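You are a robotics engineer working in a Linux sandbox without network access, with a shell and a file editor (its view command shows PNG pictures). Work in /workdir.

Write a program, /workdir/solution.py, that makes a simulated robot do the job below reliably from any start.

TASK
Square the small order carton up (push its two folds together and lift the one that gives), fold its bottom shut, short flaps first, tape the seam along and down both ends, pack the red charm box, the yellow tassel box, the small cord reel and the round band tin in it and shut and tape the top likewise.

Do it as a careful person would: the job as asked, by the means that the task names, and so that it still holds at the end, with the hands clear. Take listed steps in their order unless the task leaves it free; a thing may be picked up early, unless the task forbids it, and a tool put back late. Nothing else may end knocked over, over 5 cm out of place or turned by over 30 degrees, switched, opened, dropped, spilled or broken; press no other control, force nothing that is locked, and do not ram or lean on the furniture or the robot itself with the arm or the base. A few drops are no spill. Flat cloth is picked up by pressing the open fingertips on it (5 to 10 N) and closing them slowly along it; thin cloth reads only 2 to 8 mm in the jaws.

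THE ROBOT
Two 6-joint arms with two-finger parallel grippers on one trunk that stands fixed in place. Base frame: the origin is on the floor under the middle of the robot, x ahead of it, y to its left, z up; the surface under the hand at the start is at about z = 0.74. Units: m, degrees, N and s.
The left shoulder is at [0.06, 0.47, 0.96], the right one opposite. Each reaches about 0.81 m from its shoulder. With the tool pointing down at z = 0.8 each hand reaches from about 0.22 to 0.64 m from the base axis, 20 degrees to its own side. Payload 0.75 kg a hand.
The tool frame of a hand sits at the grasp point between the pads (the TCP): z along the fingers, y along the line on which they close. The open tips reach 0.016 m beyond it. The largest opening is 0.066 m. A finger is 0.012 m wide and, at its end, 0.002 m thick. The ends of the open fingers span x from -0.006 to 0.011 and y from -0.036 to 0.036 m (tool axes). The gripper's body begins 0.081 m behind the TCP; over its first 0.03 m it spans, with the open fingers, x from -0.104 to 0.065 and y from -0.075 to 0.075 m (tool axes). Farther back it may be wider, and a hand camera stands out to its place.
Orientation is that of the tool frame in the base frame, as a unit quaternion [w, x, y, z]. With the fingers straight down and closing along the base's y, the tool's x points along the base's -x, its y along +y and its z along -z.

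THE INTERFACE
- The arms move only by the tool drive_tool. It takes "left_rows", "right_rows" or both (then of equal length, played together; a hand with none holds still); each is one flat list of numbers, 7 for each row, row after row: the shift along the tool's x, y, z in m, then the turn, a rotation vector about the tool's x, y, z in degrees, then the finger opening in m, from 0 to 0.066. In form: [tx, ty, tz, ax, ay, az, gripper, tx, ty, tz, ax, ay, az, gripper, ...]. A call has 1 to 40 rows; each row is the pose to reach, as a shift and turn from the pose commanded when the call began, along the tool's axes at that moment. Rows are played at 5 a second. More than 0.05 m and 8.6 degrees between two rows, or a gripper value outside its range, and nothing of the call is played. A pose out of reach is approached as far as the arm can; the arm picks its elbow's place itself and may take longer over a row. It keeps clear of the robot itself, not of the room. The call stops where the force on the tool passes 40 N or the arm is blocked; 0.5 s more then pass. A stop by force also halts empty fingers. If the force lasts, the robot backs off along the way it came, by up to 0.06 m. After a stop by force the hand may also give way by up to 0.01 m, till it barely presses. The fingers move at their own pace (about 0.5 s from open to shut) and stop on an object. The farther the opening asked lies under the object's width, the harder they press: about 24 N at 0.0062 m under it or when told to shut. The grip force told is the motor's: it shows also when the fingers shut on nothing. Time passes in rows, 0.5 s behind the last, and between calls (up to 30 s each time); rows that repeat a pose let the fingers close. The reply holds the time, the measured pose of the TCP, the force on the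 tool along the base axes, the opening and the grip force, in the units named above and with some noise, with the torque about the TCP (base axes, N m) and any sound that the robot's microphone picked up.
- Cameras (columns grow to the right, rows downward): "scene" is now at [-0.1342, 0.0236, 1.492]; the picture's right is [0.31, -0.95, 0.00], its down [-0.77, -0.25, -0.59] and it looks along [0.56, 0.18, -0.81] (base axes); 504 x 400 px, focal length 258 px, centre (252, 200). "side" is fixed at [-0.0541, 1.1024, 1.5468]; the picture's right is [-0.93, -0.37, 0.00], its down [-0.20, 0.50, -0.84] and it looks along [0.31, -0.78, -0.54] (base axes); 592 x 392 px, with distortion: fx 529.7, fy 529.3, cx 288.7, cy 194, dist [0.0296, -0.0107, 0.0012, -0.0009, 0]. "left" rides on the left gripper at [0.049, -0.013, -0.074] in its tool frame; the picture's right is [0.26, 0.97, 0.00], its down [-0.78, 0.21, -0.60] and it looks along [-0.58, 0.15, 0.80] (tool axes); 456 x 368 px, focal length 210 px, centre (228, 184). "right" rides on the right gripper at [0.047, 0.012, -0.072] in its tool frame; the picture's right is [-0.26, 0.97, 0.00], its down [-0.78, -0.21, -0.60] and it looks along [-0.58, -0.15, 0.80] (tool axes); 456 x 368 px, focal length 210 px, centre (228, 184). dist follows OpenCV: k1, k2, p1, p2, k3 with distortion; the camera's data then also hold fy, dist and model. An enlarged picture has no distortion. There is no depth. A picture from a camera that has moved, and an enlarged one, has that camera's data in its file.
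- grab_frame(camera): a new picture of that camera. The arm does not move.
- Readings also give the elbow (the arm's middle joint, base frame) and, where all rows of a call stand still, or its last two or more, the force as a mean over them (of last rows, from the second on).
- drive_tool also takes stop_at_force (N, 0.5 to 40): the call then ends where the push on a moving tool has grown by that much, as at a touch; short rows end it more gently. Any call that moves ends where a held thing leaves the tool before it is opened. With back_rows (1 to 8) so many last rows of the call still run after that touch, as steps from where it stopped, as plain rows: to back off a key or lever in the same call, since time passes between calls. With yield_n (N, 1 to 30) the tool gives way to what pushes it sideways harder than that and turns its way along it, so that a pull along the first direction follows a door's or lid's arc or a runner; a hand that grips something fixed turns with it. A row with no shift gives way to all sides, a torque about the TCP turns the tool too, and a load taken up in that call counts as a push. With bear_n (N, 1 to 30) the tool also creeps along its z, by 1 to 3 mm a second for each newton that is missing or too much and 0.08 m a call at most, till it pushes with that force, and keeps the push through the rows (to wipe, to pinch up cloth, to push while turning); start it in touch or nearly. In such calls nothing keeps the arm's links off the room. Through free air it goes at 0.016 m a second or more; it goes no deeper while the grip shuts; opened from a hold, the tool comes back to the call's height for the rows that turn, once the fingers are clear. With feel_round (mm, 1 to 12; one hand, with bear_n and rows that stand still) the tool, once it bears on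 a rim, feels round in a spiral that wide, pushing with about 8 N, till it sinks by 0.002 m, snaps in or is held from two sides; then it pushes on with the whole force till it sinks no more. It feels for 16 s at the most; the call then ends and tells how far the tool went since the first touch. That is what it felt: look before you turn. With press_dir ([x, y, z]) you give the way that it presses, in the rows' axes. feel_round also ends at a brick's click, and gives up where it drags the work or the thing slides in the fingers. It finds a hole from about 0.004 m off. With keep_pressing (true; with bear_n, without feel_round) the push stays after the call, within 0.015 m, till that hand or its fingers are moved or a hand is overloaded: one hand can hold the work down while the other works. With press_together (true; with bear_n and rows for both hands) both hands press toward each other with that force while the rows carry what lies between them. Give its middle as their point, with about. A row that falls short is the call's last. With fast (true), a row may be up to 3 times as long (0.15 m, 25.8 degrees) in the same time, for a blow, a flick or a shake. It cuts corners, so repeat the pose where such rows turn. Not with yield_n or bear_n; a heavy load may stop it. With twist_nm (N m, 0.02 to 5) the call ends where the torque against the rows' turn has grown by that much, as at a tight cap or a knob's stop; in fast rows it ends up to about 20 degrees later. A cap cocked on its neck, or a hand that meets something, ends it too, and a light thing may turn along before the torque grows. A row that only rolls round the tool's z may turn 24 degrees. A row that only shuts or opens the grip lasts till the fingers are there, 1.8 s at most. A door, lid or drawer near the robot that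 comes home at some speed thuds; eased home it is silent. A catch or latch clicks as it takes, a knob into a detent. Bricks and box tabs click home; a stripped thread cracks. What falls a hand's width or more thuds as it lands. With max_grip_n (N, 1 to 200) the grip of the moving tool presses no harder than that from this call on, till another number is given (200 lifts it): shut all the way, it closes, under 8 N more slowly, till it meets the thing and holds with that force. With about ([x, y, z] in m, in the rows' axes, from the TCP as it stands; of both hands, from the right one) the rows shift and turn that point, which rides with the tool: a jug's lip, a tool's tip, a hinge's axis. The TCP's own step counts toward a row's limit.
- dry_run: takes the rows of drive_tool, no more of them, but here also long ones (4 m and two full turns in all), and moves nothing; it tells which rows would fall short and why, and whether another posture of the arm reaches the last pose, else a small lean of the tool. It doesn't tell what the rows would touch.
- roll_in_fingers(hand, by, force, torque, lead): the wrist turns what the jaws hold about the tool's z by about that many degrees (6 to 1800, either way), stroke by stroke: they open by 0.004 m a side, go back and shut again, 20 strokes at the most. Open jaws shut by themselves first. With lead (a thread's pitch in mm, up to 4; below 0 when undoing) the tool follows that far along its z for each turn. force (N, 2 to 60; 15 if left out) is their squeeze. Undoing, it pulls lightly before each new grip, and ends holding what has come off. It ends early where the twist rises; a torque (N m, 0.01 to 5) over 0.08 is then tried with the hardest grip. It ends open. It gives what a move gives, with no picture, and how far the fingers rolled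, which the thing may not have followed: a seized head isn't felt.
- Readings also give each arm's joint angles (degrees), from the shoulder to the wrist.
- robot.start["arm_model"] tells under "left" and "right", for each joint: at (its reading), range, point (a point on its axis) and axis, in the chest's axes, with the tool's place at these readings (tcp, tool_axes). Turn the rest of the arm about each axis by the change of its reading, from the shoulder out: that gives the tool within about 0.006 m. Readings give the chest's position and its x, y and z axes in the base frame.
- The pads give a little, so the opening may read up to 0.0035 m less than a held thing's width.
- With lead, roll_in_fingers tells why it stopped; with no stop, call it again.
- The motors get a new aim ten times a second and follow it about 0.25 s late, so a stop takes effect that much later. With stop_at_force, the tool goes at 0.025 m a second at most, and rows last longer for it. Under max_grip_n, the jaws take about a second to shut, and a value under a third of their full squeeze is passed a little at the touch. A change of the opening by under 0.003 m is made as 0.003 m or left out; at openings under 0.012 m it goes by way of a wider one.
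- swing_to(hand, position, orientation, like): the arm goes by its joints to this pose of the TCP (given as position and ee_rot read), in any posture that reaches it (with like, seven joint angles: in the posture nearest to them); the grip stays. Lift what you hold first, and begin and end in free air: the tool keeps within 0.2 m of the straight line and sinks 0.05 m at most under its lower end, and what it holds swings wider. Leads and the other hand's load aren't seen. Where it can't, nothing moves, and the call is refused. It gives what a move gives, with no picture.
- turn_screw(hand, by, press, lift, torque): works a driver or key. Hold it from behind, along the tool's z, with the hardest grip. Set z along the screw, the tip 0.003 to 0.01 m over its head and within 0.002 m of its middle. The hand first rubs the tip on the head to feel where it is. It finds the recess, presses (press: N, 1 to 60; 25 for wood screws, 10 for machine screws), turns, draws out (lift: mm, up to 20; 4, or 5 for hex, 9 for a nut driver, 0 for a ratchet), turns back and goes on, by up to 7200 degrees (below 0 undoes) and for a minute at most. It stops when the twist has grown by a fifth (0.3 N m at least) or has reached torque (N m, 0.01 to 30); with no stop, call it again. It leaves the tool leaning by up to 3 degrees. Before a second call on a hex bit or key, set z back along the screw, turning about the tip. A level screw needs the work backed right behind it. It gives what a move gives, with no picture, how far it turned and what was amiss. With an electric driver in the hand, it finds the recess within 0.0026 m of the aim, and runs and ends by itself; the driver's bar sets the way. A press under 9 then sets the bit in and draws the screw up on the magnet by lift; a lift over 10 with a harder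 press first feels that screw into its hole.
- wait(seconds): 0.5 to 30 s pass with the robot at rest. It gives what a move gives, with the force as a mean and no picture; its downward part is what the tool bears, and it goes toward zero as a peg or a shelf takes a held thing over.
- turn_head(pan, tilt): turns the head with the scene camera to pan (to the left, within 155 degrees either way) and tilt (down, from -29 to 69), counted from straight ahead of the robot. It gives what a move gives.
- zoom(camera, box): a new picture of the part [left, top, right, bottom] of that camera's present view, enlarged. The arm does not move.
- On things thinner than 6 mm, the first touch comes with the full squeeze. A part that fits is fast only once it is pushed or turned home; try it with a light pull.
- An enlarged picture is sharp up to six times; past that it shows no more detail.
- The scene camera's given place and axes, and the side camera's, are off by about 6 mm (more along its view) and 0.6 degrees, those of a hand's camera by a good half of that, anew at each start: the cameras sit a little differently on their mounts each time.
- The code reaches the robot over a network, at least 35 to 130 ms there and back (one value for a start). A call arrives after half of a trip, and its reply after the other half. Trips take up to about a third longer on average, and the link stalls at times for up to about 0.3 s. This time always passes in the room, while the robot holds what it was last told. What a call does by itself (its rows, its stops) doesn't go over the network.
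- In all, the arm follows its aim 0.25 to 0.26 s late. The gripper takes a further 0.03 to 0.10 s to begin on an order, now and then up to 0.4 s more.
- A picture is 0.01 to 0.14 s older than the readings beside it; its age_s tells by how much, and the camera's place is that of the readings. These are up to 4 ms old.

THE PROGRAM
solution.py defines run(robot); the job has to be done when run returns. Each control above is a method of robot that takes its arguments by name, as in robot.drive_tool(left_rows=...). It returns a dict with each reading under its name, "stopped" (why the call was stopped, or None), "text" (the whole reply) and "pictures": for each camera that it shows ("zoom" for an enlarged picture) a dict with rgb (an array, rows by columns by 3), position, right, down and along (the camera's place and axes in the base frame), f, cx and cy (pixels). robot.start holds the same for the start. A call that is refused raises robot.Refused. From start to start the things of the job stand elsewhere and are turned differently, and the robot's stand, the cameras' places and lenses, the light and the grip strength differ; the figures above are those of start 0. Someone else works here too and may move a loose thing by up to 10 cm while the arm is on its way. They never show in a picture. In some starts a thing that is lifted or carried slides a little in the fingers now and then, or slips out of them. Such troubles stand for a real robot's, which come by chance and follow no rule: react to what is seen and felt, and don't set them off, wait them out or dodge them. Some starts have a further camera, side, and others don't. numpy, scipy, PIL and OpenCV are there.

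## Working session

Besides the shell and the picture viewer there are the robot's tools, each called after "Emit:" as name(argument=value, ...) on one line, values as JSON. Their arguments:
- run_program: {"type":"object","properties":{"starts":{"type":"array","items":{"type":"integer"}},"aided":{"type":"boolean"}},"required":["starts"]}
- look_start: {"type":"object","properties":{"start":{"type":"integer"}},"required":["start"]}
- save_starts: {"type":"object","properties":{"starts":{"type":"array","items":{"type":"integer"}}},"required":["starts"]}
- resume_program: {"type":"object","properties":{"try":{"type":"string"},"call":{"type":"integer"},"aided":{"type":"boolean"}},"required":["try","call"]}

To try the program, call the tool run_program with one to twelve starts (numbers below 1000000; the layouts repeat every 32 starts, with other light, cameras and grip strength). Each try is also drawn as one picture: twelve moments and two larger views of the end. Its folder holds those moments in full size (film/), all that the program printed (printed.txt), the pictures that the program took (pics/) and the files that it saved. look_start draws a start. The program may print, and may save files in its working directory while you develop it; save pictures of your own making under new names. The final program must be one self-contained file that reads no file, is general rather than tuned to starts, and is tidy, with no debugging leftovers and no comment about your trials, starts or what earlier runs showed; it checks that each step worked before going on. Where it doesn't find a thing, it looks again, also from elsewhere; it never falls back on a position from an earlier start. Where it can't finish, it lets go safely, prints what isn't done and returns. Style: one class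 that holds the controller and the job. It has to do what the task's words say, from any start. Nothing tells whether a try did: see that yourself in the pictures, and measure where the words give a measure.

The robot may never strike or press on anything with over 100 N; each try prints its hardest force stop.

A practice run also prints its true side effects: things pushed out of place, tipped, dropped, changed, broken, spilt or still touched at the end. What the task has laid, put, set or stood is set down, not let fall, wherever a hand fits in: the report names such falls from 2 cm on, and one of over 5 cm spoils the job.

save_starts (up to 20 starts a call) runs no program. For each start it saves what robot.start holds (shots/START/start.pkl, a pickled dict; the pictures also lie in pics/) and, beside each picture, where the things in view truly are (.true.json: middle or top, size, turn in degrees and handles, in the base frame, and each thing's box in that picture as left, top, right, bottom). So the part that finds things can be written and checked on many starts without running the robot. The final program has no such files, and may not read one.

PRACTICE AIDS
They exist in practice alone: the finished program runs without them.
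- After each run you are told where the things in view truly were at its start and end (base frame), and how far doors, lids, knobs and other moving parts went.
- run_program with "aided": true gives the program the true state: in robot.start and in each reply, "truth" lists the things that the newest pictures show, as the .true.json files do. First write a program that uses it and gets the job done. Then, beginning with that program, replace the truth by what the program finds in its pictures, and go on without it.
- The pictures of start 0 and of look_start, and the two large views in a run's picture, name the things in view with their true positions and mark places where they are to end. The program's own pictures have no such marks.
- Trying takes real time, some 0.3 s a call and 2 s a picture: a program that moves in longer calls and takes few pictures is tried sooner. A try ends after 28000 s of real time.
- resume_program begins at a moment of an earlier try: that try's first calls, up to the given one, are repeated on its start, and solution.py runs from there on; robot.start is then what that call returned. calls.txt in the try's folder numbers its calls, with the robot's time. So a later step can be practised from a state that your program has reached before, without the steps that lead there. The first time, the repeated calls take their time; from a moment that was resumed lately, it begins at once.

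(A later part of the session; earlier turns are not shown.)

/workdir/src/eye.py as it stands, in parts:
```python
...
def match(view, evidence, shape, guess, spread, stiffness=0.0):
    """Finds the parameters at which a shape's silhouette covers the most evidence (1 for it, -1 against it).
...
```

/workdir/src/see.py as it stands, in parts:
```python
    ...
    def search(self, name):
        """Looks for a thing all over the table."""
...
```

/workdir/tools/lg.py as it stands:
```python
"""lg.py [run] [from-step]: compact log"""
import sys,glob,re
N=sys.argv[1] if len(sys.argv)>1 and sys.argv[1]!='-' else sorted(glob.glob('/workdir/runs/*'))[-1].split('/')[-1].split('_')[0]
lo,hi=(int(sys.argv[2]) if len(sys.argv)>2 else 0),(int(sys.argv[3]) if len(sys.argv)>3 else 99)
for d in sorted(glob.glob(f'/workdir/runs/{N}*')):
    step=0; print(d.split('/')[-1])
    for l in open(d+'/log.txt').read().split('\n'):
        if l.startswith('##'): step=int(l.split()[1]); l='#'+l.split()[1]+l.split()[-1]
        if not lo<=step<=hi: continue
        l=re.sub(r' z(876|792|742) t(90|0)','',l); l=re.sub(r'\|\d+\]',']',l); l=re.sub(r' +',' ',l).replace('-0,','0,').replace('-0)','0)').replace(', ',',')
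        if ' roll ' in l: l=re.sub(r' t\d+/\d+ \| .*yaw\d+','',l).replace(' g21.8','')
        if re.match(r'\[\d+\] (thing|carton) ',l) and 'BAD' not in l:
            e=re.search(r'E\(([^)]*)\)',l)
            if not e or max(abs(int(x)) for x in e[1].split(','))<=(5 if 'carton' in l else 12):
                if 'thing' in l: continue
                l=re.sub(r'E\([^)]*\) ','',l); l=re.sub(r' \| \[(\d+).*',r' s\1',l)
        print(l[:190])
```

Emit:
run_program(starts=[13,18,7,11,4], aided=true)

```text
start 13: the program ran to its end; ended at 881 s after 503 calls; force stops 0; side effects: order carton left is still touched; order carton back top is still touched; picture: runs/078_start13/film.png
truly, at the start (base frame, m): small order carton middle [0.39, 0.114, 0.742], turned -79.0 degrees; red charm box middle [0.389, 0.304, 0.758], turned 25.0 degrees; small order carton inside top [0.346, 0.105, 0.828], turned -79.0 degrees; yellow tassel box middle [0.441, 0.459, 0.756], turned -27.0 degrees; small cord reel middle [0.359, -0.315, 0.759], turned -93.0 degrees; round band tin middle [0.447, -0.239, 0.755], turned -118.0 degrees; small order carton back bottom flap middle [0.332, -0.071, 0.752], turned to 0.0 degrees (shut 90.0, open 0.0); small order carton back wall middle [0.424, -0.052, 0.752], turned to 178.0 degrees (shut 90.0, open 0.0); small order carton front bottom flap middle [0.298, 0.096, 0.742], turned to 0.0 degrees (shut 90.0, open 0.0); small order carton left bottom flap middle [0.295, 0.131, 0.749], turned to 0.0 degrees (shut 90.0, open 0.0); small order carton left wall middle [0.383, 0.149, 0.749], turned to 2.0 degrees (shut 90.0, open 0.0); small order carton left top flap middle [0.471, 0.166, 0.749], turned to 0.0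 degrees (shut 90.0, open 0.0); small order carton back top flap middle [0.516, -0.034, 0.752], turned to 0.0 degrees (shut 90.0, open 0.0); small order carton front top flap middle [0.482, 0.133, 0.742], turned to 0.0 degrees (shut 90.0, open 0.0)
truly, at the end (base frame, m): small order carton middle [0.414, 0.128, 0.795], turned -85.0 degrees; red charm box middle [0.287, 0.137, 0.766], turned -87.0 degrees; small order carton inside top [0.328, 0.119, 0.75], turned -85.0 degrees; yellow tassel box middle [0.37, 0.148, 0.764], turned 98.0 degrees; small cord reel middle [0.33, 0.119, 0.796], turned 21.0 degrees; round band tin middle [0.288, 0.217, 0.774], turned -173.0 degrees; small order carton right wall middle [0.339, -0.005, 0.797], turned to 87.9 degrees (shut 90.0, open 0.0); small order carton left wall middle [0.316, 0.238, 0.792], turned to 87.9 degrees (shut 90.0, open 0.0); small order carton left top flap middle [0.322, 0.196, 0.843], turned to 86.3 degrees (shut 90.0, open 0.0); small order carton right top flap middle [0.334, 0.039, 0.839], turned to 95.6 degrees (shut 90.0, open 0.0); small order carton left bottom flap middle [0.322, 0.194, 0.746], turned to 89.7 degrees (shut 90.0, open 0.0); small order carton back top flap middle [0.277, 0.11, 0.87], turned to 55.1 degrees (shut 90.0, open 0.0); small order carton back wall middle [0.242, 0.106, 0.795], turned to 92.2 degrees (shut 90.0, open 0.0); small order carton back bottom flap middle [0.285, 0.109, 0.744], turned to 90.0 degrees (shut 90.0, open 0.0); small order carton front bottom flap middle [0.371, 0.123, 0.744], turned to 90.0 degrees (shut 90.0, open 0.0); small order carton front top flap middle [0.414, 0.13, 0.889], turned to -0.2 degrees (shut 90.0, open 0.0)
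truly, parts that move: small order carton back bottom flap turns from 90 (shut) to 0 (open) degrees: 0 at the start, 0 to 90.4 on the way, 90 at the end; small order carton back wall turns from 90 (shut) to 0 (open) degrees: 178 at the start, 45 to 178 on the way, 92.2 at the end; small order carton front bottom flap turns from 90 (shut) to 0 (open) degrees: 0 at the start, 0 to 90.4 on the way, 90 at the end; small order carton left bottom flap turns from 90 (shut) to 0 (open) degrees: 0 at the start, 0 to 159.3 on the way, 89.7 at the end; small order carton left wall turns from 90 (shut) to 0 (open) degrees: 2 at the start, 2 to 135 on the way, 87.9 at the end; small order carton left top flap turns from 90 (shut) to 0 (open) degrees: 0 at the start, 0 to 98.6 on the way, 86.3 at the end; small order carton back top flap turns from 90 (shut) to 0 (open) degrees: 0 at the start, -74.8 to 90.4 on the way, 55.1 at the end; small order carton front top flap turns from 90 (shut) to 0 (open) degrees: 0 at the start, -4.2 to 13.6 on the way, -0.2 at the end

start 18: the program ran to its end; ended at 274 s after 217 calls; force stops 1, the hardest at 48 N; side effects: order carton left is still touched; order charms is still touched; picture: runs/078_start18/film.png
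truly, at the start (base frame, m): red charm box middle [0.323, 0.231, 0.758], turned 165.0 degrees; small order carton inside top [0.31, 0.041, 0.828], turned -80.0 degrees; yellow tassel box middle [0.596, 0.168, 0.756], turned -22.0 degrees; small cord reel middle [0.355, -0.274, 0.759], turned -73.0 degrees; round band tin middle [0.478, -0.267, 0.755], turned 123.0 degrees; small order carton left top flap middle [0.436, 0.099, 0.749], turned to 0.0 degrees (shut 90.0, open 0.0); small order carton back wall middle [0.383, -0.118, 0.752], turned to 178.0 degrees (shut 90.0, open 0.0); small order carton left wall middle [0.348, 0.084, 0.749], turned to 2.0 degrees (shut 90.0, open 0.0); small order carton back bottom flap middle [0.29, -0.134, 0.752], turned to 0.0 degrees (shut 90.0, open 0.0); small order carton right wall middle [0.389, -0.153, 0.745], turned to 2.0 degrees (shut 90.0, open 0.0); small order carton right bottom flap middle [0.3, -0.168, 0.745], turned to -0.0 degrees (shut 90.0, open 0.0); small order carton front top flap middle [0.446, 0.065, 0.742], turned to 0.0 degrees (shut 90.0, open 0.0); small order carton back top flap middle [0.475, -0.102, 0.752], turned to 0.0 degrees (shut 90.0, open 0.0); small order carton left bottom flap middle [0.259, 0.068, 0.749], turned to 0.0 degrees (shut 90.0, open 0.0); small order carton right top flap middle [0.477, -0.137, 0.745], turned to -0.0 degrees (shut 90.0, open 0.0); small order carton front bottom flap middle [0.261, 0.033, 0.742], turned to 0.0 degrees (shut 90.0, open 0.0)
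truly, at the end (base frame, m): small order carton middle [0.338, 0.108, 0.773], turned -82.0 degrees; red charm box middle [0.301, 0.251, 0.766], turned 165.0 degrees; small order carton inside top [0.282, 0.095, 0.851], turned -82.0 degrees; yellow tassel box middle [0.596, 0.168, 0.756], turned -22.0 degrees; small cord reel middle [0.338, -0.31, 0.759], turned -120.0 degrees; round band tin middle [0.496, -0.282, 0.755], turned 107.0 degrees; small order carton left wall middle [0.332, 0.142, 0.782], turned to 2.0 degrees (shut 90.0, open 0.0); small order carton left bottom flap middle [0.244, 0.13, 0.767], turned to 0.2 degrees (shut 90.0, open 0.0); small order carton left top flap middle [0.42, 0.154, 0.796], turned to -0.0 degrees (shut 90.0, open 0.0); small order carton front bottom flap middle [0.247, 0.096, 0.758], turned to -0.1 degrees (shut 90.0, open 0.0); small order carton front top flap middle [0.43, 0.121, 0.788], turned to 0.2 degrees (shut 90.0, open 0.0); small order carton back wall middle [0.362, -0.06, 0.772], turned to 178.0 degrees (shut 90.0, open 0.0); small order carton back bottom flap middle [0.27, -0.073, 0.758], turned to -1.0 degrees (shut 90.0, open 0.0); small order carton back top flap middle [0.453, -0.048, 0.788], turned to -0.6 degrees (shut 90.0, open 0.0); small order carton right wall middle [0.368, -0.095, 0.763], turned to 2.0 degrees (shut 90.0, open 0.0); small order carton right bottom flap middle [0.28, -0.107, 0.75], turned to 1.3 degrees (shut 90.0, open 0.0)
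truly, parts that move: small order carton left top flap turns from 90 (shut) to 0 (open) degrees: 0 at the start, 0 to 0.1 on the way, -0 at the end; small order carton back wall turns from 90 (shut) to 0 (open) degrees: 178 at the start, 177.8 to 178 on the way, 178 at the end; small order carton left wall turns from 90 (shut) to 0 (open) degrees: 2 at the start, 2 to 2.2 on the way, 2 at the end; small order carton back bottom flap turns from 90 (shut) to 0 (open) degrees: 0 at the start, -1 to 0.1 on the way, -1 at the end; small order carton right wall turns from 90 (shut) to 0 (open) degrees: 2 at the start, 2 to 2.2 on the way, 2 at the end; small order carton right bottom flap turns from 90 (shut) to 0 (open) degrees: -0 at the start, -0 to 1.3 on the way, 1.3 at the end; small order carton front top flap turns from 90 (shut) to 0 (open) degrees: 0 at the start, 0 to 0.2 on the way, 0.2 at the end; small order carton back top flap turns from 90 (shut) to 0 (open) degrees: 0 at the start, -0.7 to 0 on the way, -0.6 at the end

start 7: the program ran to its end; ended at 577 s after 320 calls; force stops 1, the hardest at 49 N; side effects: red charm box was let fall 3 cm into its place; picture: runs/078_start7/film.png
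truly, at the start (base frame, m): small order carton middle [0.389, 0.004, 0.742], turned -74.0 degrees; red charm box middle [0.346, 0.265, 0.758], turned 111.0 degrees; small order carton inside top [0.347, -0.008, 0.828], turned -74.0 degrees; yellow tassel box middle [0.56, 0.217, 0.756], turned 19.0 degrees; small cord reel middle [0.323, -0.343, 0.759], turned -85.0 degrees; round band tin middle [0.443, -0.345, 0.755], turned -13.0 degrees; small order carton back bottom flap middle [0.347, -0.185, 0.752], turned to 0.0 degrees (shut 90.0, open 0.0); small order carton left wall middle [0.38, 0.038, 0.749], turned to 2.0 degrees (shut 90.0, open 0.0); small order carton left bottom flap middle [0.293, 0.013, 0.749], turned to 0.0 degrees (shut 90.0, open 0.0); small order carton back wall middle [0.437, -0.159, 0.752], turned to 178.0 degrees (shut 90.0, open 0.0); small order carton left top flap middle [0.466, 0.063, 0.749], turned to 0.0 degrees (shut 90.0, open 0.0); small order carton front bottom flap middle [0.299, -0.022, 0.742], turned to 0.0 degrees (shut 90.0, open 0.0); small order carton front top flap middle [0.479, 0.03, 0.742], turned to 0.0 degrees (shut 90.0, open 0.0); small order carton back top flap middle [0.527, -0.133, 0.752], turned to 0.0 degrees (shut 90.0, open 0.0); carton leaflet middle [0.71, -0.103, 0.873], turned -86.0 degrees
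truly, at the end (base frame, m): small order carton middle [0.496, 0.044, 0.792], turned -86.0 degrees; red charm box middle [0.347, 0.262, 0.758], turned 111.0 degrees; small order carton inside top [0.409, 0.038, 0.748], turned -86.0 degrees; yellow tassel box middle [0.442, 0.066, 0.763], turned 95.0 degrees; small cord reel middle [0.323, -0.343, 0.759], turned -85.0 degrees; round band tin middle [0.426, -0.348, 0.755], turned -13.0 degrees; small order carton left wall middle [0.401, 0.157, 0.792], turned to 87.7 degrees (shut 90.0, open 0.0); small order carton left top flap middle [0.401, 0.156, 0.882], turned to 1.1 degrees (shut 90.0, open 0.0); small order carton left bottom flap middle [0.406, 0.114, 0.746], turned to 90.1 degrees (shut 90.0, open 0.0); small order carton back wall middle [0.323, 0.026, 0.792], turned to 92.3 degrees (shut 90.0, open 0.0); small order carton back bottom flap middle [0.366, 0.029, 0.742], turned to 90.3 degrees (shut 90.0, open 0.0); small order carton front bottom flap middle [0.453, 0.041, 0.742], turned to 90.2 degrees (shut 90.0, open 0.0); small order carton back top flap middle [0.293, 0.023, 0.874], turned to -44.2 degrees (shut 90.0, open 0.0); small order carton front top flap middle [0.495, 0.044, 0.886], turned to 1.2 degrees (shut 90.0, open 0.0); small order carton right bottom flap middle [0.414, -0.044, 0.748], turned to 93.5 degrees (shut 90.0, open 0.0); small order carton right wall middle [0.418, -0.087, 0.792], turned to 87.7 degrees (shut 90.0, open 0.0)
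truly, parts that move: small order carton back bottom flap turns from 90 (shut) to 0 (open) degrees: 0 at the start, 0 to 90.4 on the way, 90.3 at the end; small order carton left wall turns from 90 (shut) to 0 (open) degrees: 2 at the start, 2 to 135 on the way, 87.7 at the end; small order carton left bottom flap turns from 90 (shut) to 0 (open) degrees: 0 at the start, 0 to 153.1 on the way, 90.1 at the end; small order carton back wall turns from 90 (shut) to 0 (open) degrees: 178 at the start, 45 to 178 on the way, 92.3 at the end; small order carton left top flap turns from 90 (shut) to 0 (open) degrees: 0 at the start, 0 to 1.1 on the way, 1.1 at the end; small order carton front bottom flap turns from 90 (shut) to 0 (open) degrees: 0 at the start, 0 to 90.4 on the way, 90.2 at the end; small order carton front top flap turns from 90 (shut) to 0 (open) degrees: 0 at the start, -3.7 to 9.9 on the way, 1.2 at the end; small order carton back top flap turns from 90 (shut) to 0 (open) degrees: 0 at the start, -76.6 to 1.3 on the way, -44.2 at the end

start 11: the program ran to its end; ended at 814 s after 468 calls; force stops 0; side effects: none; picture: runs/078_start11/film.png
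truly, at the start (base frame, m): small order carton middle [0.491, 0.002, 0.742], turned -112.0 degrees; red charm box middle [0.395, 0.205, 0.758], turned 5.0 degrees; small order carton inside top [0.449, 0.019, 0.828], turned -112.0 degrees; yellow tassel box middle [0.531, 0.279, 0.756], turned -41.0 degrees; small cord reel middle [0.365, -0.31, 0.759], turned 94.0 degrees; round band tin middle [0.586, -0.314, 0.755], turned 77.0 degrees; small order carton back wall middle [0.426, -0.155, 0.752], turned to 178.0 degrees (shut 90.0, open 0.0); small order carton back bottom flap middle [0.339, -0.119, 0.752], turned to 0.0 degrees (shut 90.0, open 0.0); small order carton back top flap middle [0.513, -0.19, 0.752], turned to 0.0 degrees (shut 90.0, open 0.0); small order carton left bottom flap middle [0.421, 0.069, 0.749], turned to 0.0 degrees (shut 90.0, open 0.0); small order carton front bottom flap middle [0.404, 0.038, 0.742], turned to 0.0 degrees (shut 90.0, open 0.0); small order carton left wall middle [0.504, 0.035, 0.749], turned to 2.0 degrees (shut 90.0, open 0.0); small order carton front top flap middle [0.577, -0.033, 0.742], turned to 0.0 degrees (shut 90.0, open 0.0); small order carton left top flap middle [0.587, 0.001, 0.749], turned to 0.0 degrees (shut 90.0, open 0.0); red tape gun middle [0.532, -0.528, 0.769], turned -6.0 degrees
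truly, at the end (base frame, m): small order carton middle [0.345, -0.161, 0.876], turned -32.0 degrees; red charm box middle [0.393, 0.234, 0.758], turned 5.0 degrees; small order carton inside top [0.391, -0.088, 0.921], turned -32.0 degrees; yellow tassel box middle [0.531, 0.279, 0.756], turned -41.0 degrees; small cord reel middle [0.349, -0.342, 0.759], turned 90.0 degrees; round band tin middle [0.586, -0.314, 0.755], turned 77.0 degrees; small order carton front bottom flap middle [0.368, -0.125, 0.927], turned to 90.3 degrees (shut 90.0, open 0.0); small order carton right bottom flap middle [0.461, -0.13, 0.919], turned to 95.4 degrees (shut 90.0, open 0.0); small order carton back bottom flap middle [0.418, -0.053, 0.927], turned to 90.4 degrees (shut 90.0, open 0.0); small order carton left bottom flap middle [0.325, -0.048, 0.917], turned to 98.6 degrees (shut 90.0, open 0.0); small order carton front top flap middle [0.346, -0.16, 0.783], turned to 2.0 degrees (shut 90.0, open 0.0); red tape gun middle [0.541, -0.512, 0.769], turned 12.0 degrees
truly, parts that move: small order carton back wall turns from 90 (shut) to 0 (open) degrees: 178 at the start, 45 to 178 on the way, 91.9 at the end; small order carton back bottom flap turns from 90 (shut) to 0 (open) degrees: 0 at the start, -0.1 to 90.5 on the way, 90.4 at the end; small order carton back top flap turns from 90 (shut) to 0 (open) degrees: 0 at the start, -3.6 to 1.9 on the way, -0.4 at the end; small order carton left bottom flap turns from 90 (shut) to 0 (open) degrees: 0 at the start, 0 to 161.8 on the way, 98.6 at the end; small order carton front bottom flap turns from 90 (shut) to 0 (open) degrees: 0 at the start, 0 to 90.6 on the way, 90.3 at the end; small order carton left wall turns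 from 90 (shut) to 0 (open) degrees: 2 at the start, 2 to 135 on the way, 88.1 at the end; small order carton front top flap turns from 90 (shut) to 0 (open) degrees: 0 at the start, -0.1 to 11 on the way, 2 at the end; small order carton left top flap turns from 90 (shut) to 0 (open) degrees: 0 at the start, 0 to 0 on the way, 0 at the end

start 4: the program ran to its end; ended at 301 s after 198 calls; force stops 2, the hardest at 46 N; side effects: order carton is still touched; order carton back is still touched; order carton left is still touched; picture: runs/078_start4/film.png
truly, at the start (base frame, m): red charm box middle [0.31, 0.366, 0.758], turned 0.0 degrees; small order carton inside top [0.259, 0.149, 0.828], turned -82.0 degrees; yellow tassel box middle [0.541, 0.374, 0.756], turned -102.0 degrees; small cord reel middle [0.362, -0.2, 0.759], turned 77.0 degrees; round band tin middle [0.509, -0.179, 0.755], turned -79.0 degrees; small order carton back wall middle [0.325, -0.014, 0.752], turned to 178.0 degrees (shut 90.0, open 0.0); small order carton back bottom flap middle [0.232, -0.026, 0.752], turned to 0.0 degrees (shut 90.0, open 0.0); small order carton right wall middle [0.33, -0.049, 0.745], turned to 2.0 degrees (shut 90.0, open 0.0); small order carton right bottom flap middle [0.241, -0.061, 0.745], turned to -0.0 degrees (shut 90.0, open 0.0); small order carton left wall middle [0.298, 0.189, 0.749], turned to 2.0 degrees (shut 90.0, open 0.0); small order carton left top flap middle [0.387, 0.201, 0.749], turned to 0.0 degrees (shut 90.0, open 0.0); small order carton back top flap middle [0.418, -0.001, 0.752], turned to 0.0 degrees (shut 90.0, open 0.0); small order carton right top flap middle [0.419, -0.037, 0.745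], turned to -0.0 degrees (shut 90.0, open 0.0); small order carton left bottom flap middle [0.209, 0.177, 0.749], turned to 0.0 degrees (shut 90.0, open 0.0); small order carton front top flap middle [0.396, 0.167, 0.742], turned to 0.0 degrees (shut 90.0, open 0.0); small order carton front bottom flap middle [0.21, 0.142, 0.742], turned to 0.0 degrees (shut 90.0, open 0.0)
truly, at the end (base frame, m): small order carton middle [0.328, 0.074, 0.742], turned -90.0 degrees; red charm box middle [0.308, 0.43, 0.758], turned 0.0 degrees; small order carton inside top [0.283, 0.073, 0.829], turned -90.0 degrees; yellow tassel box middle [0.541, 0.374, 0.756], turned -102.0 degrees; small cord reel middle [0.359, -0.486, 0.759], turned 91.0 degrees; round band tin middle [0.568, -0.194, 0.755], turned -98.0 degrees; small order carton left wall middle [0.328, 0.109, 0.753], turned to 4.9 degrees (shut 90.0, open 0.0); small order carton right wall middle [0.329, -0.131, 0.749], turned to 4.9 degrees (shut 90.0, open 0.0); small order carton right top flap middle [0.419, -0.13, 0.75], turned to 0.6 degrees (shut 90.0, open 0.0); small order carton left bottom flap middle [0.238, 0.109, 0.753], turned to -0.5 degrees (shut 90.0, open 0.0); small order carton left top flap middle [0.418, 0.11, 0.753], turned to 0.0 degrees (shut 90.0, open 0.0); small order carton back wall middle [0.329, -0.096, 0.76], turned to 175.1 degrees (shut 90.0, open 0.0); small order carton right bottom flap middle [0.239, -0.132, 0.749], turned to -0.1 degrees (shut 90.0, open 0.0); small order carton back top flap middle [0.423, -0.095, 0.761], turned to -0.3 degrees (shut 90.0, open 0.0); small order carton front bottom flap middle [0.234, 0.073, 0.742], turned to 0.4 degrees (shut 90.0, open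 0.0); small order carton front top flap middle [0.422, 0.074, 0.742], turned to 0.2 degrees (shut 90.0, open 0.0)
truly, parts that move: small order carton back wall turns from 90 (shut) to 0 (open) degrees: 178 at the start, 172.9 to 178 on the way, 175.1 at the end; small order carton back bottom flap turns from 90 (shut) to 0 (open) degrees: 0 at the start, 0 to 9.5 on the way, 0.4 at the end; small order carton right wall turns from 90 (shut) to 0 (open) degrees: 2 at the start, 2 to 7.2 on the way, 4.9 at the end; small order carton right bottom flap turns from 90 (shut) to 0 (open) degrees: -0 at the start, -8.5 to -0 on the way, -0.1 at the end; small order carton left wall turns from 90 (shut) to 0 (open) degrees: 2 at the start, 2 to 7.2 on the way, 4.9 at the end; small order carton left top flap turns from 90 (shut) to 0 (open) degrees: 0 at the start, -0.2 to 0.1 on the way, 0 at the end; small order carton back top flap turns from 90 (shut) to 0 (open) degrees: 0 at the start, -0.5 to 0 on the way, -0.3 at the end; small order carton right top flap turns from 90 (shut) to 0 (open) degrees: -0 at the start, -0 to 0.6 on the way, 0.6 at the end
```

```bash
cd /workdir && python3 tools/sum.py | cut -c1-330
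```

```text
078_start11 edge 0.28 ac ac 
  2@75 TEXT 84 right hand OOR(row 10: joint 6 at its end (1 is at the shoulder); short by 0.0 2:w81 3:w89 4:L103,R103,w88 6:F53,L99,N53,R95,w88 
  7@171 !TROUBLE the tape does not run down the far end 
  7@171 !TROUBLE the tape does not run down the far end 
  7@171 !TROUBLE the tape does not run down the far end 
  7@171 !TROUBLE the tape does not run down the far end 
  7@171 FAILED RuntimeError('dev stop') ['attempt:617', 'note:1410'] END 7@171 
078_start13 edge 0.23 ac ab ac 2:w79 <3@134 151 2% E(-8,-1,0) wall84 L0 R0 F0 N0 d(7,1) yaw104 | [95, 0, -1]> 3:w88 4:L97,R96,w88 6:F53,L97,N52,R96,w88 9:N-43,w88 14:L52,N-43,R97,w88 
  15@446 TEXT 448 right hand OOR(row 32: the arm would meet the robot's body; short by 0.003 m a 
  16@457 !TROUBLE the hands do not hold the carton by its ends 
  16@457 !TROUBLE the hands do not hold the carton by its ends 
  16@457 !TROUBLE the hands do not hold the carton by its ends 
  16@457 !TROUBLE the hands do not hold the carton by its ends 
  16@457 FAILED RuntimeError('dev stop') ['attempt:617', 'note:1410'] END 16@457 inside  tassel(23,43,-80) charm(22,-30,-78) band(100,-22,-69) t90 cord(28,-11,-41)
078_start18 edge 0.22 ac ab 
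  1@37 !TROUBLE a finger landed on the round band tin ab ac 
  2@117 !TROUBLE a fingertip slipped off its fold ac 
  2@117 !TROUBLE a fingertip slipped off its fold 
  2@117 !TROUBLE a fingertip slipped off its fold <2@117 202 4% E(31,9,-4) wall2 | [4, 0, 0]> ac 
  2@117 STOP 216 in row 7 (left hand): limit at 48 N  l-3,-12,27 F-1,0,5 
  2@117 FAILED RuntimeError('dev stop') ['attempt:617', 'note:1410'] END 2@117 
078_start4 edge 0.22 ab ac 
  2@81 !TROUBLE a fingertip slipped off its fold <2@81 100 0% E(14,-12,-7) wall2 | [4, 0, 0]> ac <2@81 155 4% E(16,-66,-2) wall2 pitch4 d(14,17) yaw92 | [35, 0, 0]> 
  2@81 !TROUBLE the carton sank back 
  2@81 STOP 176 in row 6 (right hand): limit at 46 N  r0,2,-0 F-1,-1,6 
  2@81 STOP 197 in row 5 (left hand): limit at 40 N  l0,-1,0 F-2,2,4 
  2@81 FAILED RuntimeError('dev stop') ['attempt:617', 'note:1410'] END 2@81 
078_start7 edge 0.23 ab 2:w80 3:w89 4:L102,R103,w88 6:F53,L93,N52,R95,w88 <9@264 274 1% E(-8,-3,0) wall88 F1 N-44 L0 R-0 d(14,12) yaw94 | [90, -43, 0]> 9:N-44,w88 <10@274 294 3% E(-9,-3,0) wall88 L1 F1 d(8,3) yaw94 | [90, -44, -1]> 
  11@301 STOP 320 in row 8 (left hand): limit at 49 N  l2,0,26 F0,0,2 
  11@301 FAILED Trouble('stopped in row 8 (left hand): the force on the tool passed its limit at 49 N (the readings are from after the stop END 11@301 inside  tassel(33,36,-80)
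```

```bash
cd /workdir && f(){ python3 tools/lg.py $1 $2 $3 | sed -E 's/ g(60|59|66|65|39|40|0)\b//g' | cut -c1-${4:-140}; }; f 078_start18 1 2 | grep -v touch | head -26; f 078_start4 2 2 | head -12; f 078_start7 11 11 | head -24
```

```text
078_start18
#1@37
[38] aside charm [0.323,0.229,0.758] [0.3,0.26,0.758]: item-tcp(9,-159,370) t0
[47] at charm: L e(1,-1,1) F(1,0,0) item-tcp(2,-2,10) t0
[50] gripped charm: L e(1,1,0) F(-1,1,6) g51 item-tcp(3,0,9) t0
[59] aside band [0.477,-0.269,0.755] [0.49,-0.28,0.755]: item-tcp(-145,126,372) t0
!TROUBLE a finger landed on the round band tin
[72] carton 1% s4
[76] aside band [0.478,-0.269,0.755] [0.49,-0.28,0.755]: item-tcp(-144,139,360) t0
[87] at band: R e(2,0,2) F(-1,0,1) item-tcp(5,-2,13) t0
[90] gripped band: R e(2,2,1) F(-3,0,1) g53 item-tcp(6,-6,12) t0
[99] aside cord [0.355,-0.276,0.759] [0.34,-0.3,0.759]: item-tcp(-19,123,369) t0
[107] at cord: R e(2,-1,1) F(-1,-2,2) item-tcp(2,-2,10) t0
[110] gripped cord: R e(3,0,1) F(-1,0,1) g53 item-tcp(2,-7,9) t0
 route 16,14,129,51,42,-118 16,13,130,51,42,-118 19,5,144,74,22,-110
#2@117
[120] carton 1% wall2 s4
[128] folds 0.215 -0.195 [0.744,0.745]: L e(-4,-11,0) F(-1,10,8) g41 R e(-14,26,2) F(2,-6,-1) | wall2
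[130] opened 22 0.0: L e(0,-16,1) F(0,4,14) g41 R e(-17,32,8) F(0,1,-1) | wall2
!TROUBLE a fingertip slipped off its fold
[134] carton 1% s4
[139] aside cord [0.346,-0.3,0.759] [0.33,-0.31,0.759]: item-tcp(-3,84,382) t0
[150] at cord: R e(2,1,3) F(-1,-1,2) item-tcp(4,-2,10) t0
[153] gripped cord: R e(4,2,3) F(-1,0,1) g53 item-tcp(5,-8,10) t0
[163] carton 1% wall2 s4
[172] folds 0.207 -0.217 [0.745,0.741]: L e(-1,-17,5) F(1,0,1) g41 R e(-1,7,0) F(-4,-17,24) | wall2
078_start4
#2@81
[84] carton 1% wall2 s4
[88] touch 0.745: L e(0,0,0) F(0,0,0) R e(-1,0,-2) F(-1,0,1) | wall2
[90] touch 0.741: L e(0,0,0) F(0,0,1) R e(0,0,0) F(-4,-4,11) | wall2
[92] folds 0.216 -0.199 [0.745,0.741]: L e(-6,-10,0) F(-1,7,1) R e(-17,23,2) F(-1,-7,4) | wall2
[94] opened 22 0.0: L e(0,0,0) F(2,10,6) g41 R e(2,-9,-13) F(2,-17,1) | wall2
[96] opened 56 0.0: L e(-2,0,-1) F(1,5,2) R e(39,-34,-8) F(5,-22,5) | wall2
!TROUBLE a fingertip slipped off its fold
[100] carton 0% E(14,-12,-7) wall2 | [4,0,0]
[103] aside charm [0.311,0.365,0.758] [0.31,0.43,0.758]: item-tcp(17,-28,365) t0
[113] at charm: L e(1,0,3) F(-1,0,1) item-tcp(3,1,12) t0
078_start7
#11@301
[314] at charm: L e(0,-1,0) F(0,0,2) item-tcp(4,1,9) t0
[317] gripped charm: L e(-1,0,-2) F(0,0,5) g51 item-tcp(5,2,7) t0
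 STOP 318 in row 5 (left hand): the held thing left the tool l1,-2,-0 F0,0,-2
!TROUBLE stopped in row 5 (left hand): the held thing left the tool
 STOP 320 in row 8 (left hand): limit at 49 N l2,0,26 F0,0,2
FAILED Trouble('stopped in row 8 (left hand): the force on the tool passed its limit at 49 N (the readings are from after the stop)') ['atte
```

```bash
cd /workdir && f(){ python3 tools/lg.py $1 $2 $3 | sed -E 's/ g(60|59|66|65|39|40|0)\b//g' | cut -c1-${4:-140}; }; f 078_start11 7 7 | grep -E 'roller|off|roll -1[0-9][0-9],(-60|0) |roll -106,36|taped \[[0-9]+,[0-9]+\]' | head -13; f 078_start13 12 16 150 | grep -v -E 'route|at |gripped' | head -26; grep -n -E '^\[.*\] +carton|^!' runs/078_start11/log.txt | sed -n '14,17p' | cut -c1-60
```

```text
 roller [2,-3,-3] [1,2,1] 0.09
 gun centre off -4,1,-1
[202] roll -134,-60 read(-115,8,-56) F(-9,4,-3) g23.4 gun(-7,4,0)
[204] roll -115,0 read(-56,8,15) F(2,-3,-6) g22.0 gun(-3,1,2)
[206] roll -106,36 read(-112,-7,37) F(-2,3,-3) g22.0 gun(-1,1,1)
 taped [6,6]
 roller [3,-3,0] [1,0,1] 0.09
 gun centre off 1,1,-1
[277] roll -134,-60 read(-114,9,-56) F(-10,5,-3) g23.4 gun(-1,5,0)
[279] roll -114,0 read(-79,6,17) F(-3,-2,-2) g26.9 gun(-4,12,2)
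[281] roll -106,36 read(-110,-6,36) F(-2,4,-2) g22.0 gun(7,-1,8)
 taped [6,6]
 roller [5,-4,1] [1,0,0] 0.08
078_start13
#12@365
[382] carton 3% R-0 F-0 N-43 d(5,4) yaw96 s89
 STOP 383 in row 4 (right hand): the held thing left the tool r171,-261,-50 F0,1,0
!TROUBLE stopped in row 4 (right hand): the held thing left the tool
[389] carton 2% wall88 L0 R-0 d(5,4) yaw96 s89
[403] carton 2% R-0 F-0 N-43 d(5,4) yaw96 s89
[409] placed band: R e(6,-1,3) F(2,0,3) g53 item-tcp(-1,1,12) t2
 inside tassel(25,36,-80) y2 t0 charm(23,-38,-78) y2 t0 band(74,-32,-45) y-50 t0 wall88 L0 N-43 F-0 R-0 d(5,-3) yaw98
#13@412
[415] thing cor 3% E(12,-17,0)
[417] thing cor 4% E(13,-11,0)
[425] carton 6% R-0 N-43 L0 F-0 d(5,-3) yaw98 s89
[431] placed cord: R e(3,4,12) F(-1,-1,7) g53 item-tcp(0,0,8) t37
 inside tassel(23,43,-80) y1 t0 charm(22,-30,-78) y1 t3 band(100,-22,-69) y-88 t90 cord(28,-11,-41) y-83 t3 wall88 N-43 L0 F-0 R-0 d(4,4) yaw98
#14@434
[437] carton 7% wall88 L0 R-0 F-0 N-43 d(4,4) yaw98 s89
[439] shorts in : L e(7,5,2) F(-1,3,4) R e(14,-6,3) F(0,-3,5) | wall88 L89 R86 F-0 d(4,4) yaw98
 STOP 441 in row 5 (right hand): the held thing left the tool r2,2,-0 F1,-1,-1
[443] shorts bent : L e(6,3,1) F(0,0,2) R e(0,0,-1) F(5,4,-1) g22 | wall88 R158 L89 F-0 d(4,3) yaw97
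[446] carton 5% wall88 L52 R97 F-0 N-43 d(2,3) yaw97 s90
#15@446
 TEXT 448 right hand out of reach,approached as far as the arm can: row 32 (row 32: the arm would meet the robot's body; short by 0.003 m a
[449] carton 5% wall88 N-43 L52 F-0 R97 d(3,5) yaw97 s90
[451] held : L e(10,3,8) F(5,-3,4) g50 R e(0,1,-3) F(-1,0,1) | wall88 L99 F-0 N-43 R97 d(3,5) yaw97
[453] near down : L e(7,3,8) F(2,1,3) g50 R e(6,-5,-5) F(0,-5,10) | wall88 L98 N90 F-0 R97 d(4,2) yaw97
72:[166]   carton 2% E(-1,-1,0) wall88 F-0 N53 L99 R95 d(-0,
74:[171]   carton 2% E(-2,2,0) wall88 N53 F53 L99 R95 d(-2,-
82:[192]   carton 2% E(1,-1,0) wall88 L99 F90 N90 R95 d(2,-0
98:[240]   carton 2% E(1,-1,0)  N90 R95 F90 L99 d(-0,1) yaw1
```

```bash
cd /workdir && cat > tools/far.py <<'EOF'
"""far.py runs: true lateral place of the roller at the far wall"""
import sys,re,glob,numpy as np
for r in sys.argv[1:]:
  for d in sorted(glob.glob(f'runs/{r}*')):
    L=open(d+'/log.txt').read().split('\n'); cur=None; out=[]
    for i,l in enumerate(L):
        if 'roller [' in l: est=re.findall(r'-?\d+',l)[:6]
        m=re.match(r'\[(\d+)\] roll (-134,-60|\(-0.134, -0.06\)) read\((.*?)\) F\((.*?)\) g(\S+) gun\((.*?)\) t(\d+)/(\d+).* d\((.*?)\) yaw(\d+)',l)
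        if m:
            nxt=re.search(r'read\((.*?)\)',L[i+1])[1]; rip='rip' in L[i+1]
            res=[x for x in L[i:i+32] if re.search(r'taped \[\d+,\d+\]',x)]
            out.append(f"  rd({m[3]})->({nxt}) F({m[4]}) est{est[2]} gun({m[6]}) t{m[7]}/{m[8]} d({m[9]}) y{m[10]} {'RIP' if rip else '-'} {res[0].split()[-1] if res else ''}")
    if out: print(d[5:]); print('\n'.join(out))
EOF
python3 tools/far.py 074 075 078; python3 tools/lg.py 078_start13 15 16 | tail -n 14 | sed -E 's/ g(60|59|66|65|39|40|0)\b//g' | cut -c1-130 | head -8
```

```text
074_start24
  rd(-113,11,-55)->(-103,10,10) F(-7,4,-4) est-28 gun(-6,3,-16) t96/91 d(2,-1) y150 RIP 
075_start3
  rd(-117,8,-60)->(-102,-2,5) F(-10,3,-3) est1 gun(-6,3,2) t90/90 d(1,2) y151 - [7,7]
  rd(-118,7,-58)->(-100,7,14) F(-11,4,-2) est-5 gun(-6,2,-2) t91/90 d(1,1) y151 RIP [51,51]
  rd(-117,1,-62)->(-114,-3,-4) F(-8,4,-4) est-5 gun(-6,3,-2) t91/90 d(-1,5) y144 RIP [51,51]
078_start11
  rd(-115,8,-56)->(-56,8,15) F(-9,4,-3) est-3 gun(-7,4,-0) t91/91 d(-1,1) y147 - [6,6]
  rd(-114,9,-56)->(-79,6,17) F(-10,5,-3) est0 gun(-1,5,0) t90/91 d(-0,0) y147 - [6,6]
  rd(-110,10,-56)->(-46,9,17) F(-9,5,-3) est1 gun(-0,5,1) t89/91 d(1,-1) y148 - [7,6]
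  rd(-111,11,-55)->(-48,11,17) F(-9,5,-4) est1 gun(-2,6,-0) t90/91 d(1,-1) y148 - [5,5]
078_start13
  rd(-120,9,-53)->(-118,-3,4) F(-7,4,-3) est-17 gun(-9,2,-4) t94/91 d(-0,1) y140 RIP [51,48]
078_start7
  rd(-120,10,-52)->(-104,4,21) F(-8,3,-4) est-22 gun(-9,1,-7) t96/91 d(2,0) y139 RIP [49,49]
[471] carton 2% wall88 R96 L86 N51 F-0 d(4,5) yaw97 s90
[476] clamped : L e(-5,12,-2) F(-12,22,13) R e(11,-17,-3) F(-1,-22,2) | wall88 L86 R96 N55 F-0 d(5,10) yaw99 z794 t90 thud
!TROUBLE the hands do not hold the carton by its ends
[481] carton 2% E(-3,-6,1) wall88 L85 F-0 N46 d(29,-2) yaw97 | [90,52,-3]
[484] carton 2% wall88 L85 R96 N46 F-0 d(3,6) yaw97 s90
[489] clamped : L e(-6,15,-2) F(-12,24,13) R e(14,-14,-1) F(0,-21,3) | wall88 R96 L86 N51 F-0 d(9,10) yaw98 z794 t90
!TROUBLE the hands do not hold the carton by its ends
[494] carton 2% wall88 L86 F-0 N49 d(30,-4) yaw94 s90
```

```bash
cd /workdir && wc -l src/*.py dev/aided.py && cat mka.sh && grep -n "def " src/job.py
```

```text
  200 src/ctrl.py
  119 src/eye.py
  176 src/geom.py
  659 src/job.py
  192 src/see.py
  134 dev/aided.py
 1480 total
#!/bin/bash
# mka.sh LAST [run step]: aided build
cd /workdir; python3 - "$@" <<'P'
import sys,os
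a=sys.argv[1:]
see=open('src/see.py').read()
s=open('src/geom.py').read()+open('src/eye.py').read()+open('src/job.py').read().replace('#CTRL','\n'+open('src/ctrl.py').read()).replace('#SEE',see)
s+=f'\n\nLAST={a[0]}; RESUME={(a[1],int(a[2])) if len(a)>1 else None}\n'+open('dev/aided.py').read()
open('solution.py','w').write(s)
P
python3 -m py_compile solution.py
34:def bending(angle):
42:    def __init__(self, robot):
61:    def obstacles(self):
68:    def both(self, ways, **options):
72:    def off_goal(self, hand):
75:    def free_hands(self):
78:    def park(self, *hands):
84:    def at(self, along, across, up=0.0):
87:    def approach(self, ways):
98:    def retreat(self):
115:    def attempt(self, step, tries=5):
130:    def pusher(self, tip, tilt, force=None):
134:    def lifter(self, tip, swivel, tilt, force=None):
139:    def lifter_tip(self):
142:    def touch_table(self, hand, tip):
151:    def flatten(self):
153:        def on_top(up, force=0.0):
164:    def square(self):
166:        def beside(up):
188:        def opened(angle):
211:        def leaning(angle, up):
227:    def clamp(middle, yaw, roll, left_tilt, right_tilt, right_roll, gap, force=0.0, out=0.0, twist=0.0):
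234:    def carry(self, force, path, stance, flaps, place):
236:        def check_clamp():
261:    def stand_up(self):
263:        def path():
273:    def slide(self, place, yaw, leeway=1.0):
275:        def pose(centre, yaw):
284:    def turn_over(self):
286:        def path():
299:    def fold_short_flaps(self):
301:        def astride(hand, tilt, gap, out, up):
305:        def pair(*pose):
328:    def on_flap(self, side, along, angle, R, force=0.0, radius=0.071, out=0.003):
337:    def flap_is_down(self, pusher):
342:    def fold_near_flap(self):
344:        def hold(up, out, force=0.0):
347:        def push(angle, force=0.0, out=0.003):
367:    def fold_far_flap(self):
368:        def push(angle, force=0.0, out=0.003):
371:        def brace(force=0.0, out=0.003):
386:    def hold_flaps_shut(self):
388:        def tent(angle, force=0.0, up=0.0):
401:    def flare_near_flap(self):
403:        def brace(up, out, force=0.0):
406:        def pull(angle, force=0.0, radius=0.066, out=0.008):
422:    def grasp(self, name, middle=None, like=None):
437:        def worth(way):
444:    def hover(self, name, height):
462:    def check_hold(self, hand):
467:    def pick(self, name, lift):
482:    def put_down(self, hand, way, place, lift):
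490:    def put_back(self, hand):
495:    def free_room(self, name, middle):
507:    def make_room(self):
509:        def room(place, yaw):
534:    def pack(self, name):
556:    def roller_at(self, along, up, lean, force=(0, 0)):
564:    def roll(self, *poses, **options):
568:    def roll_on_wall(self, side, lean, heights):
578:    def lay_tape(self):
603:    def tape_shows(self, view, points):
614:    def check_tape(self):
625:    def seal(self):
641:    def plan(self):
642:        def shutting(side):
650:    def run(self):
```

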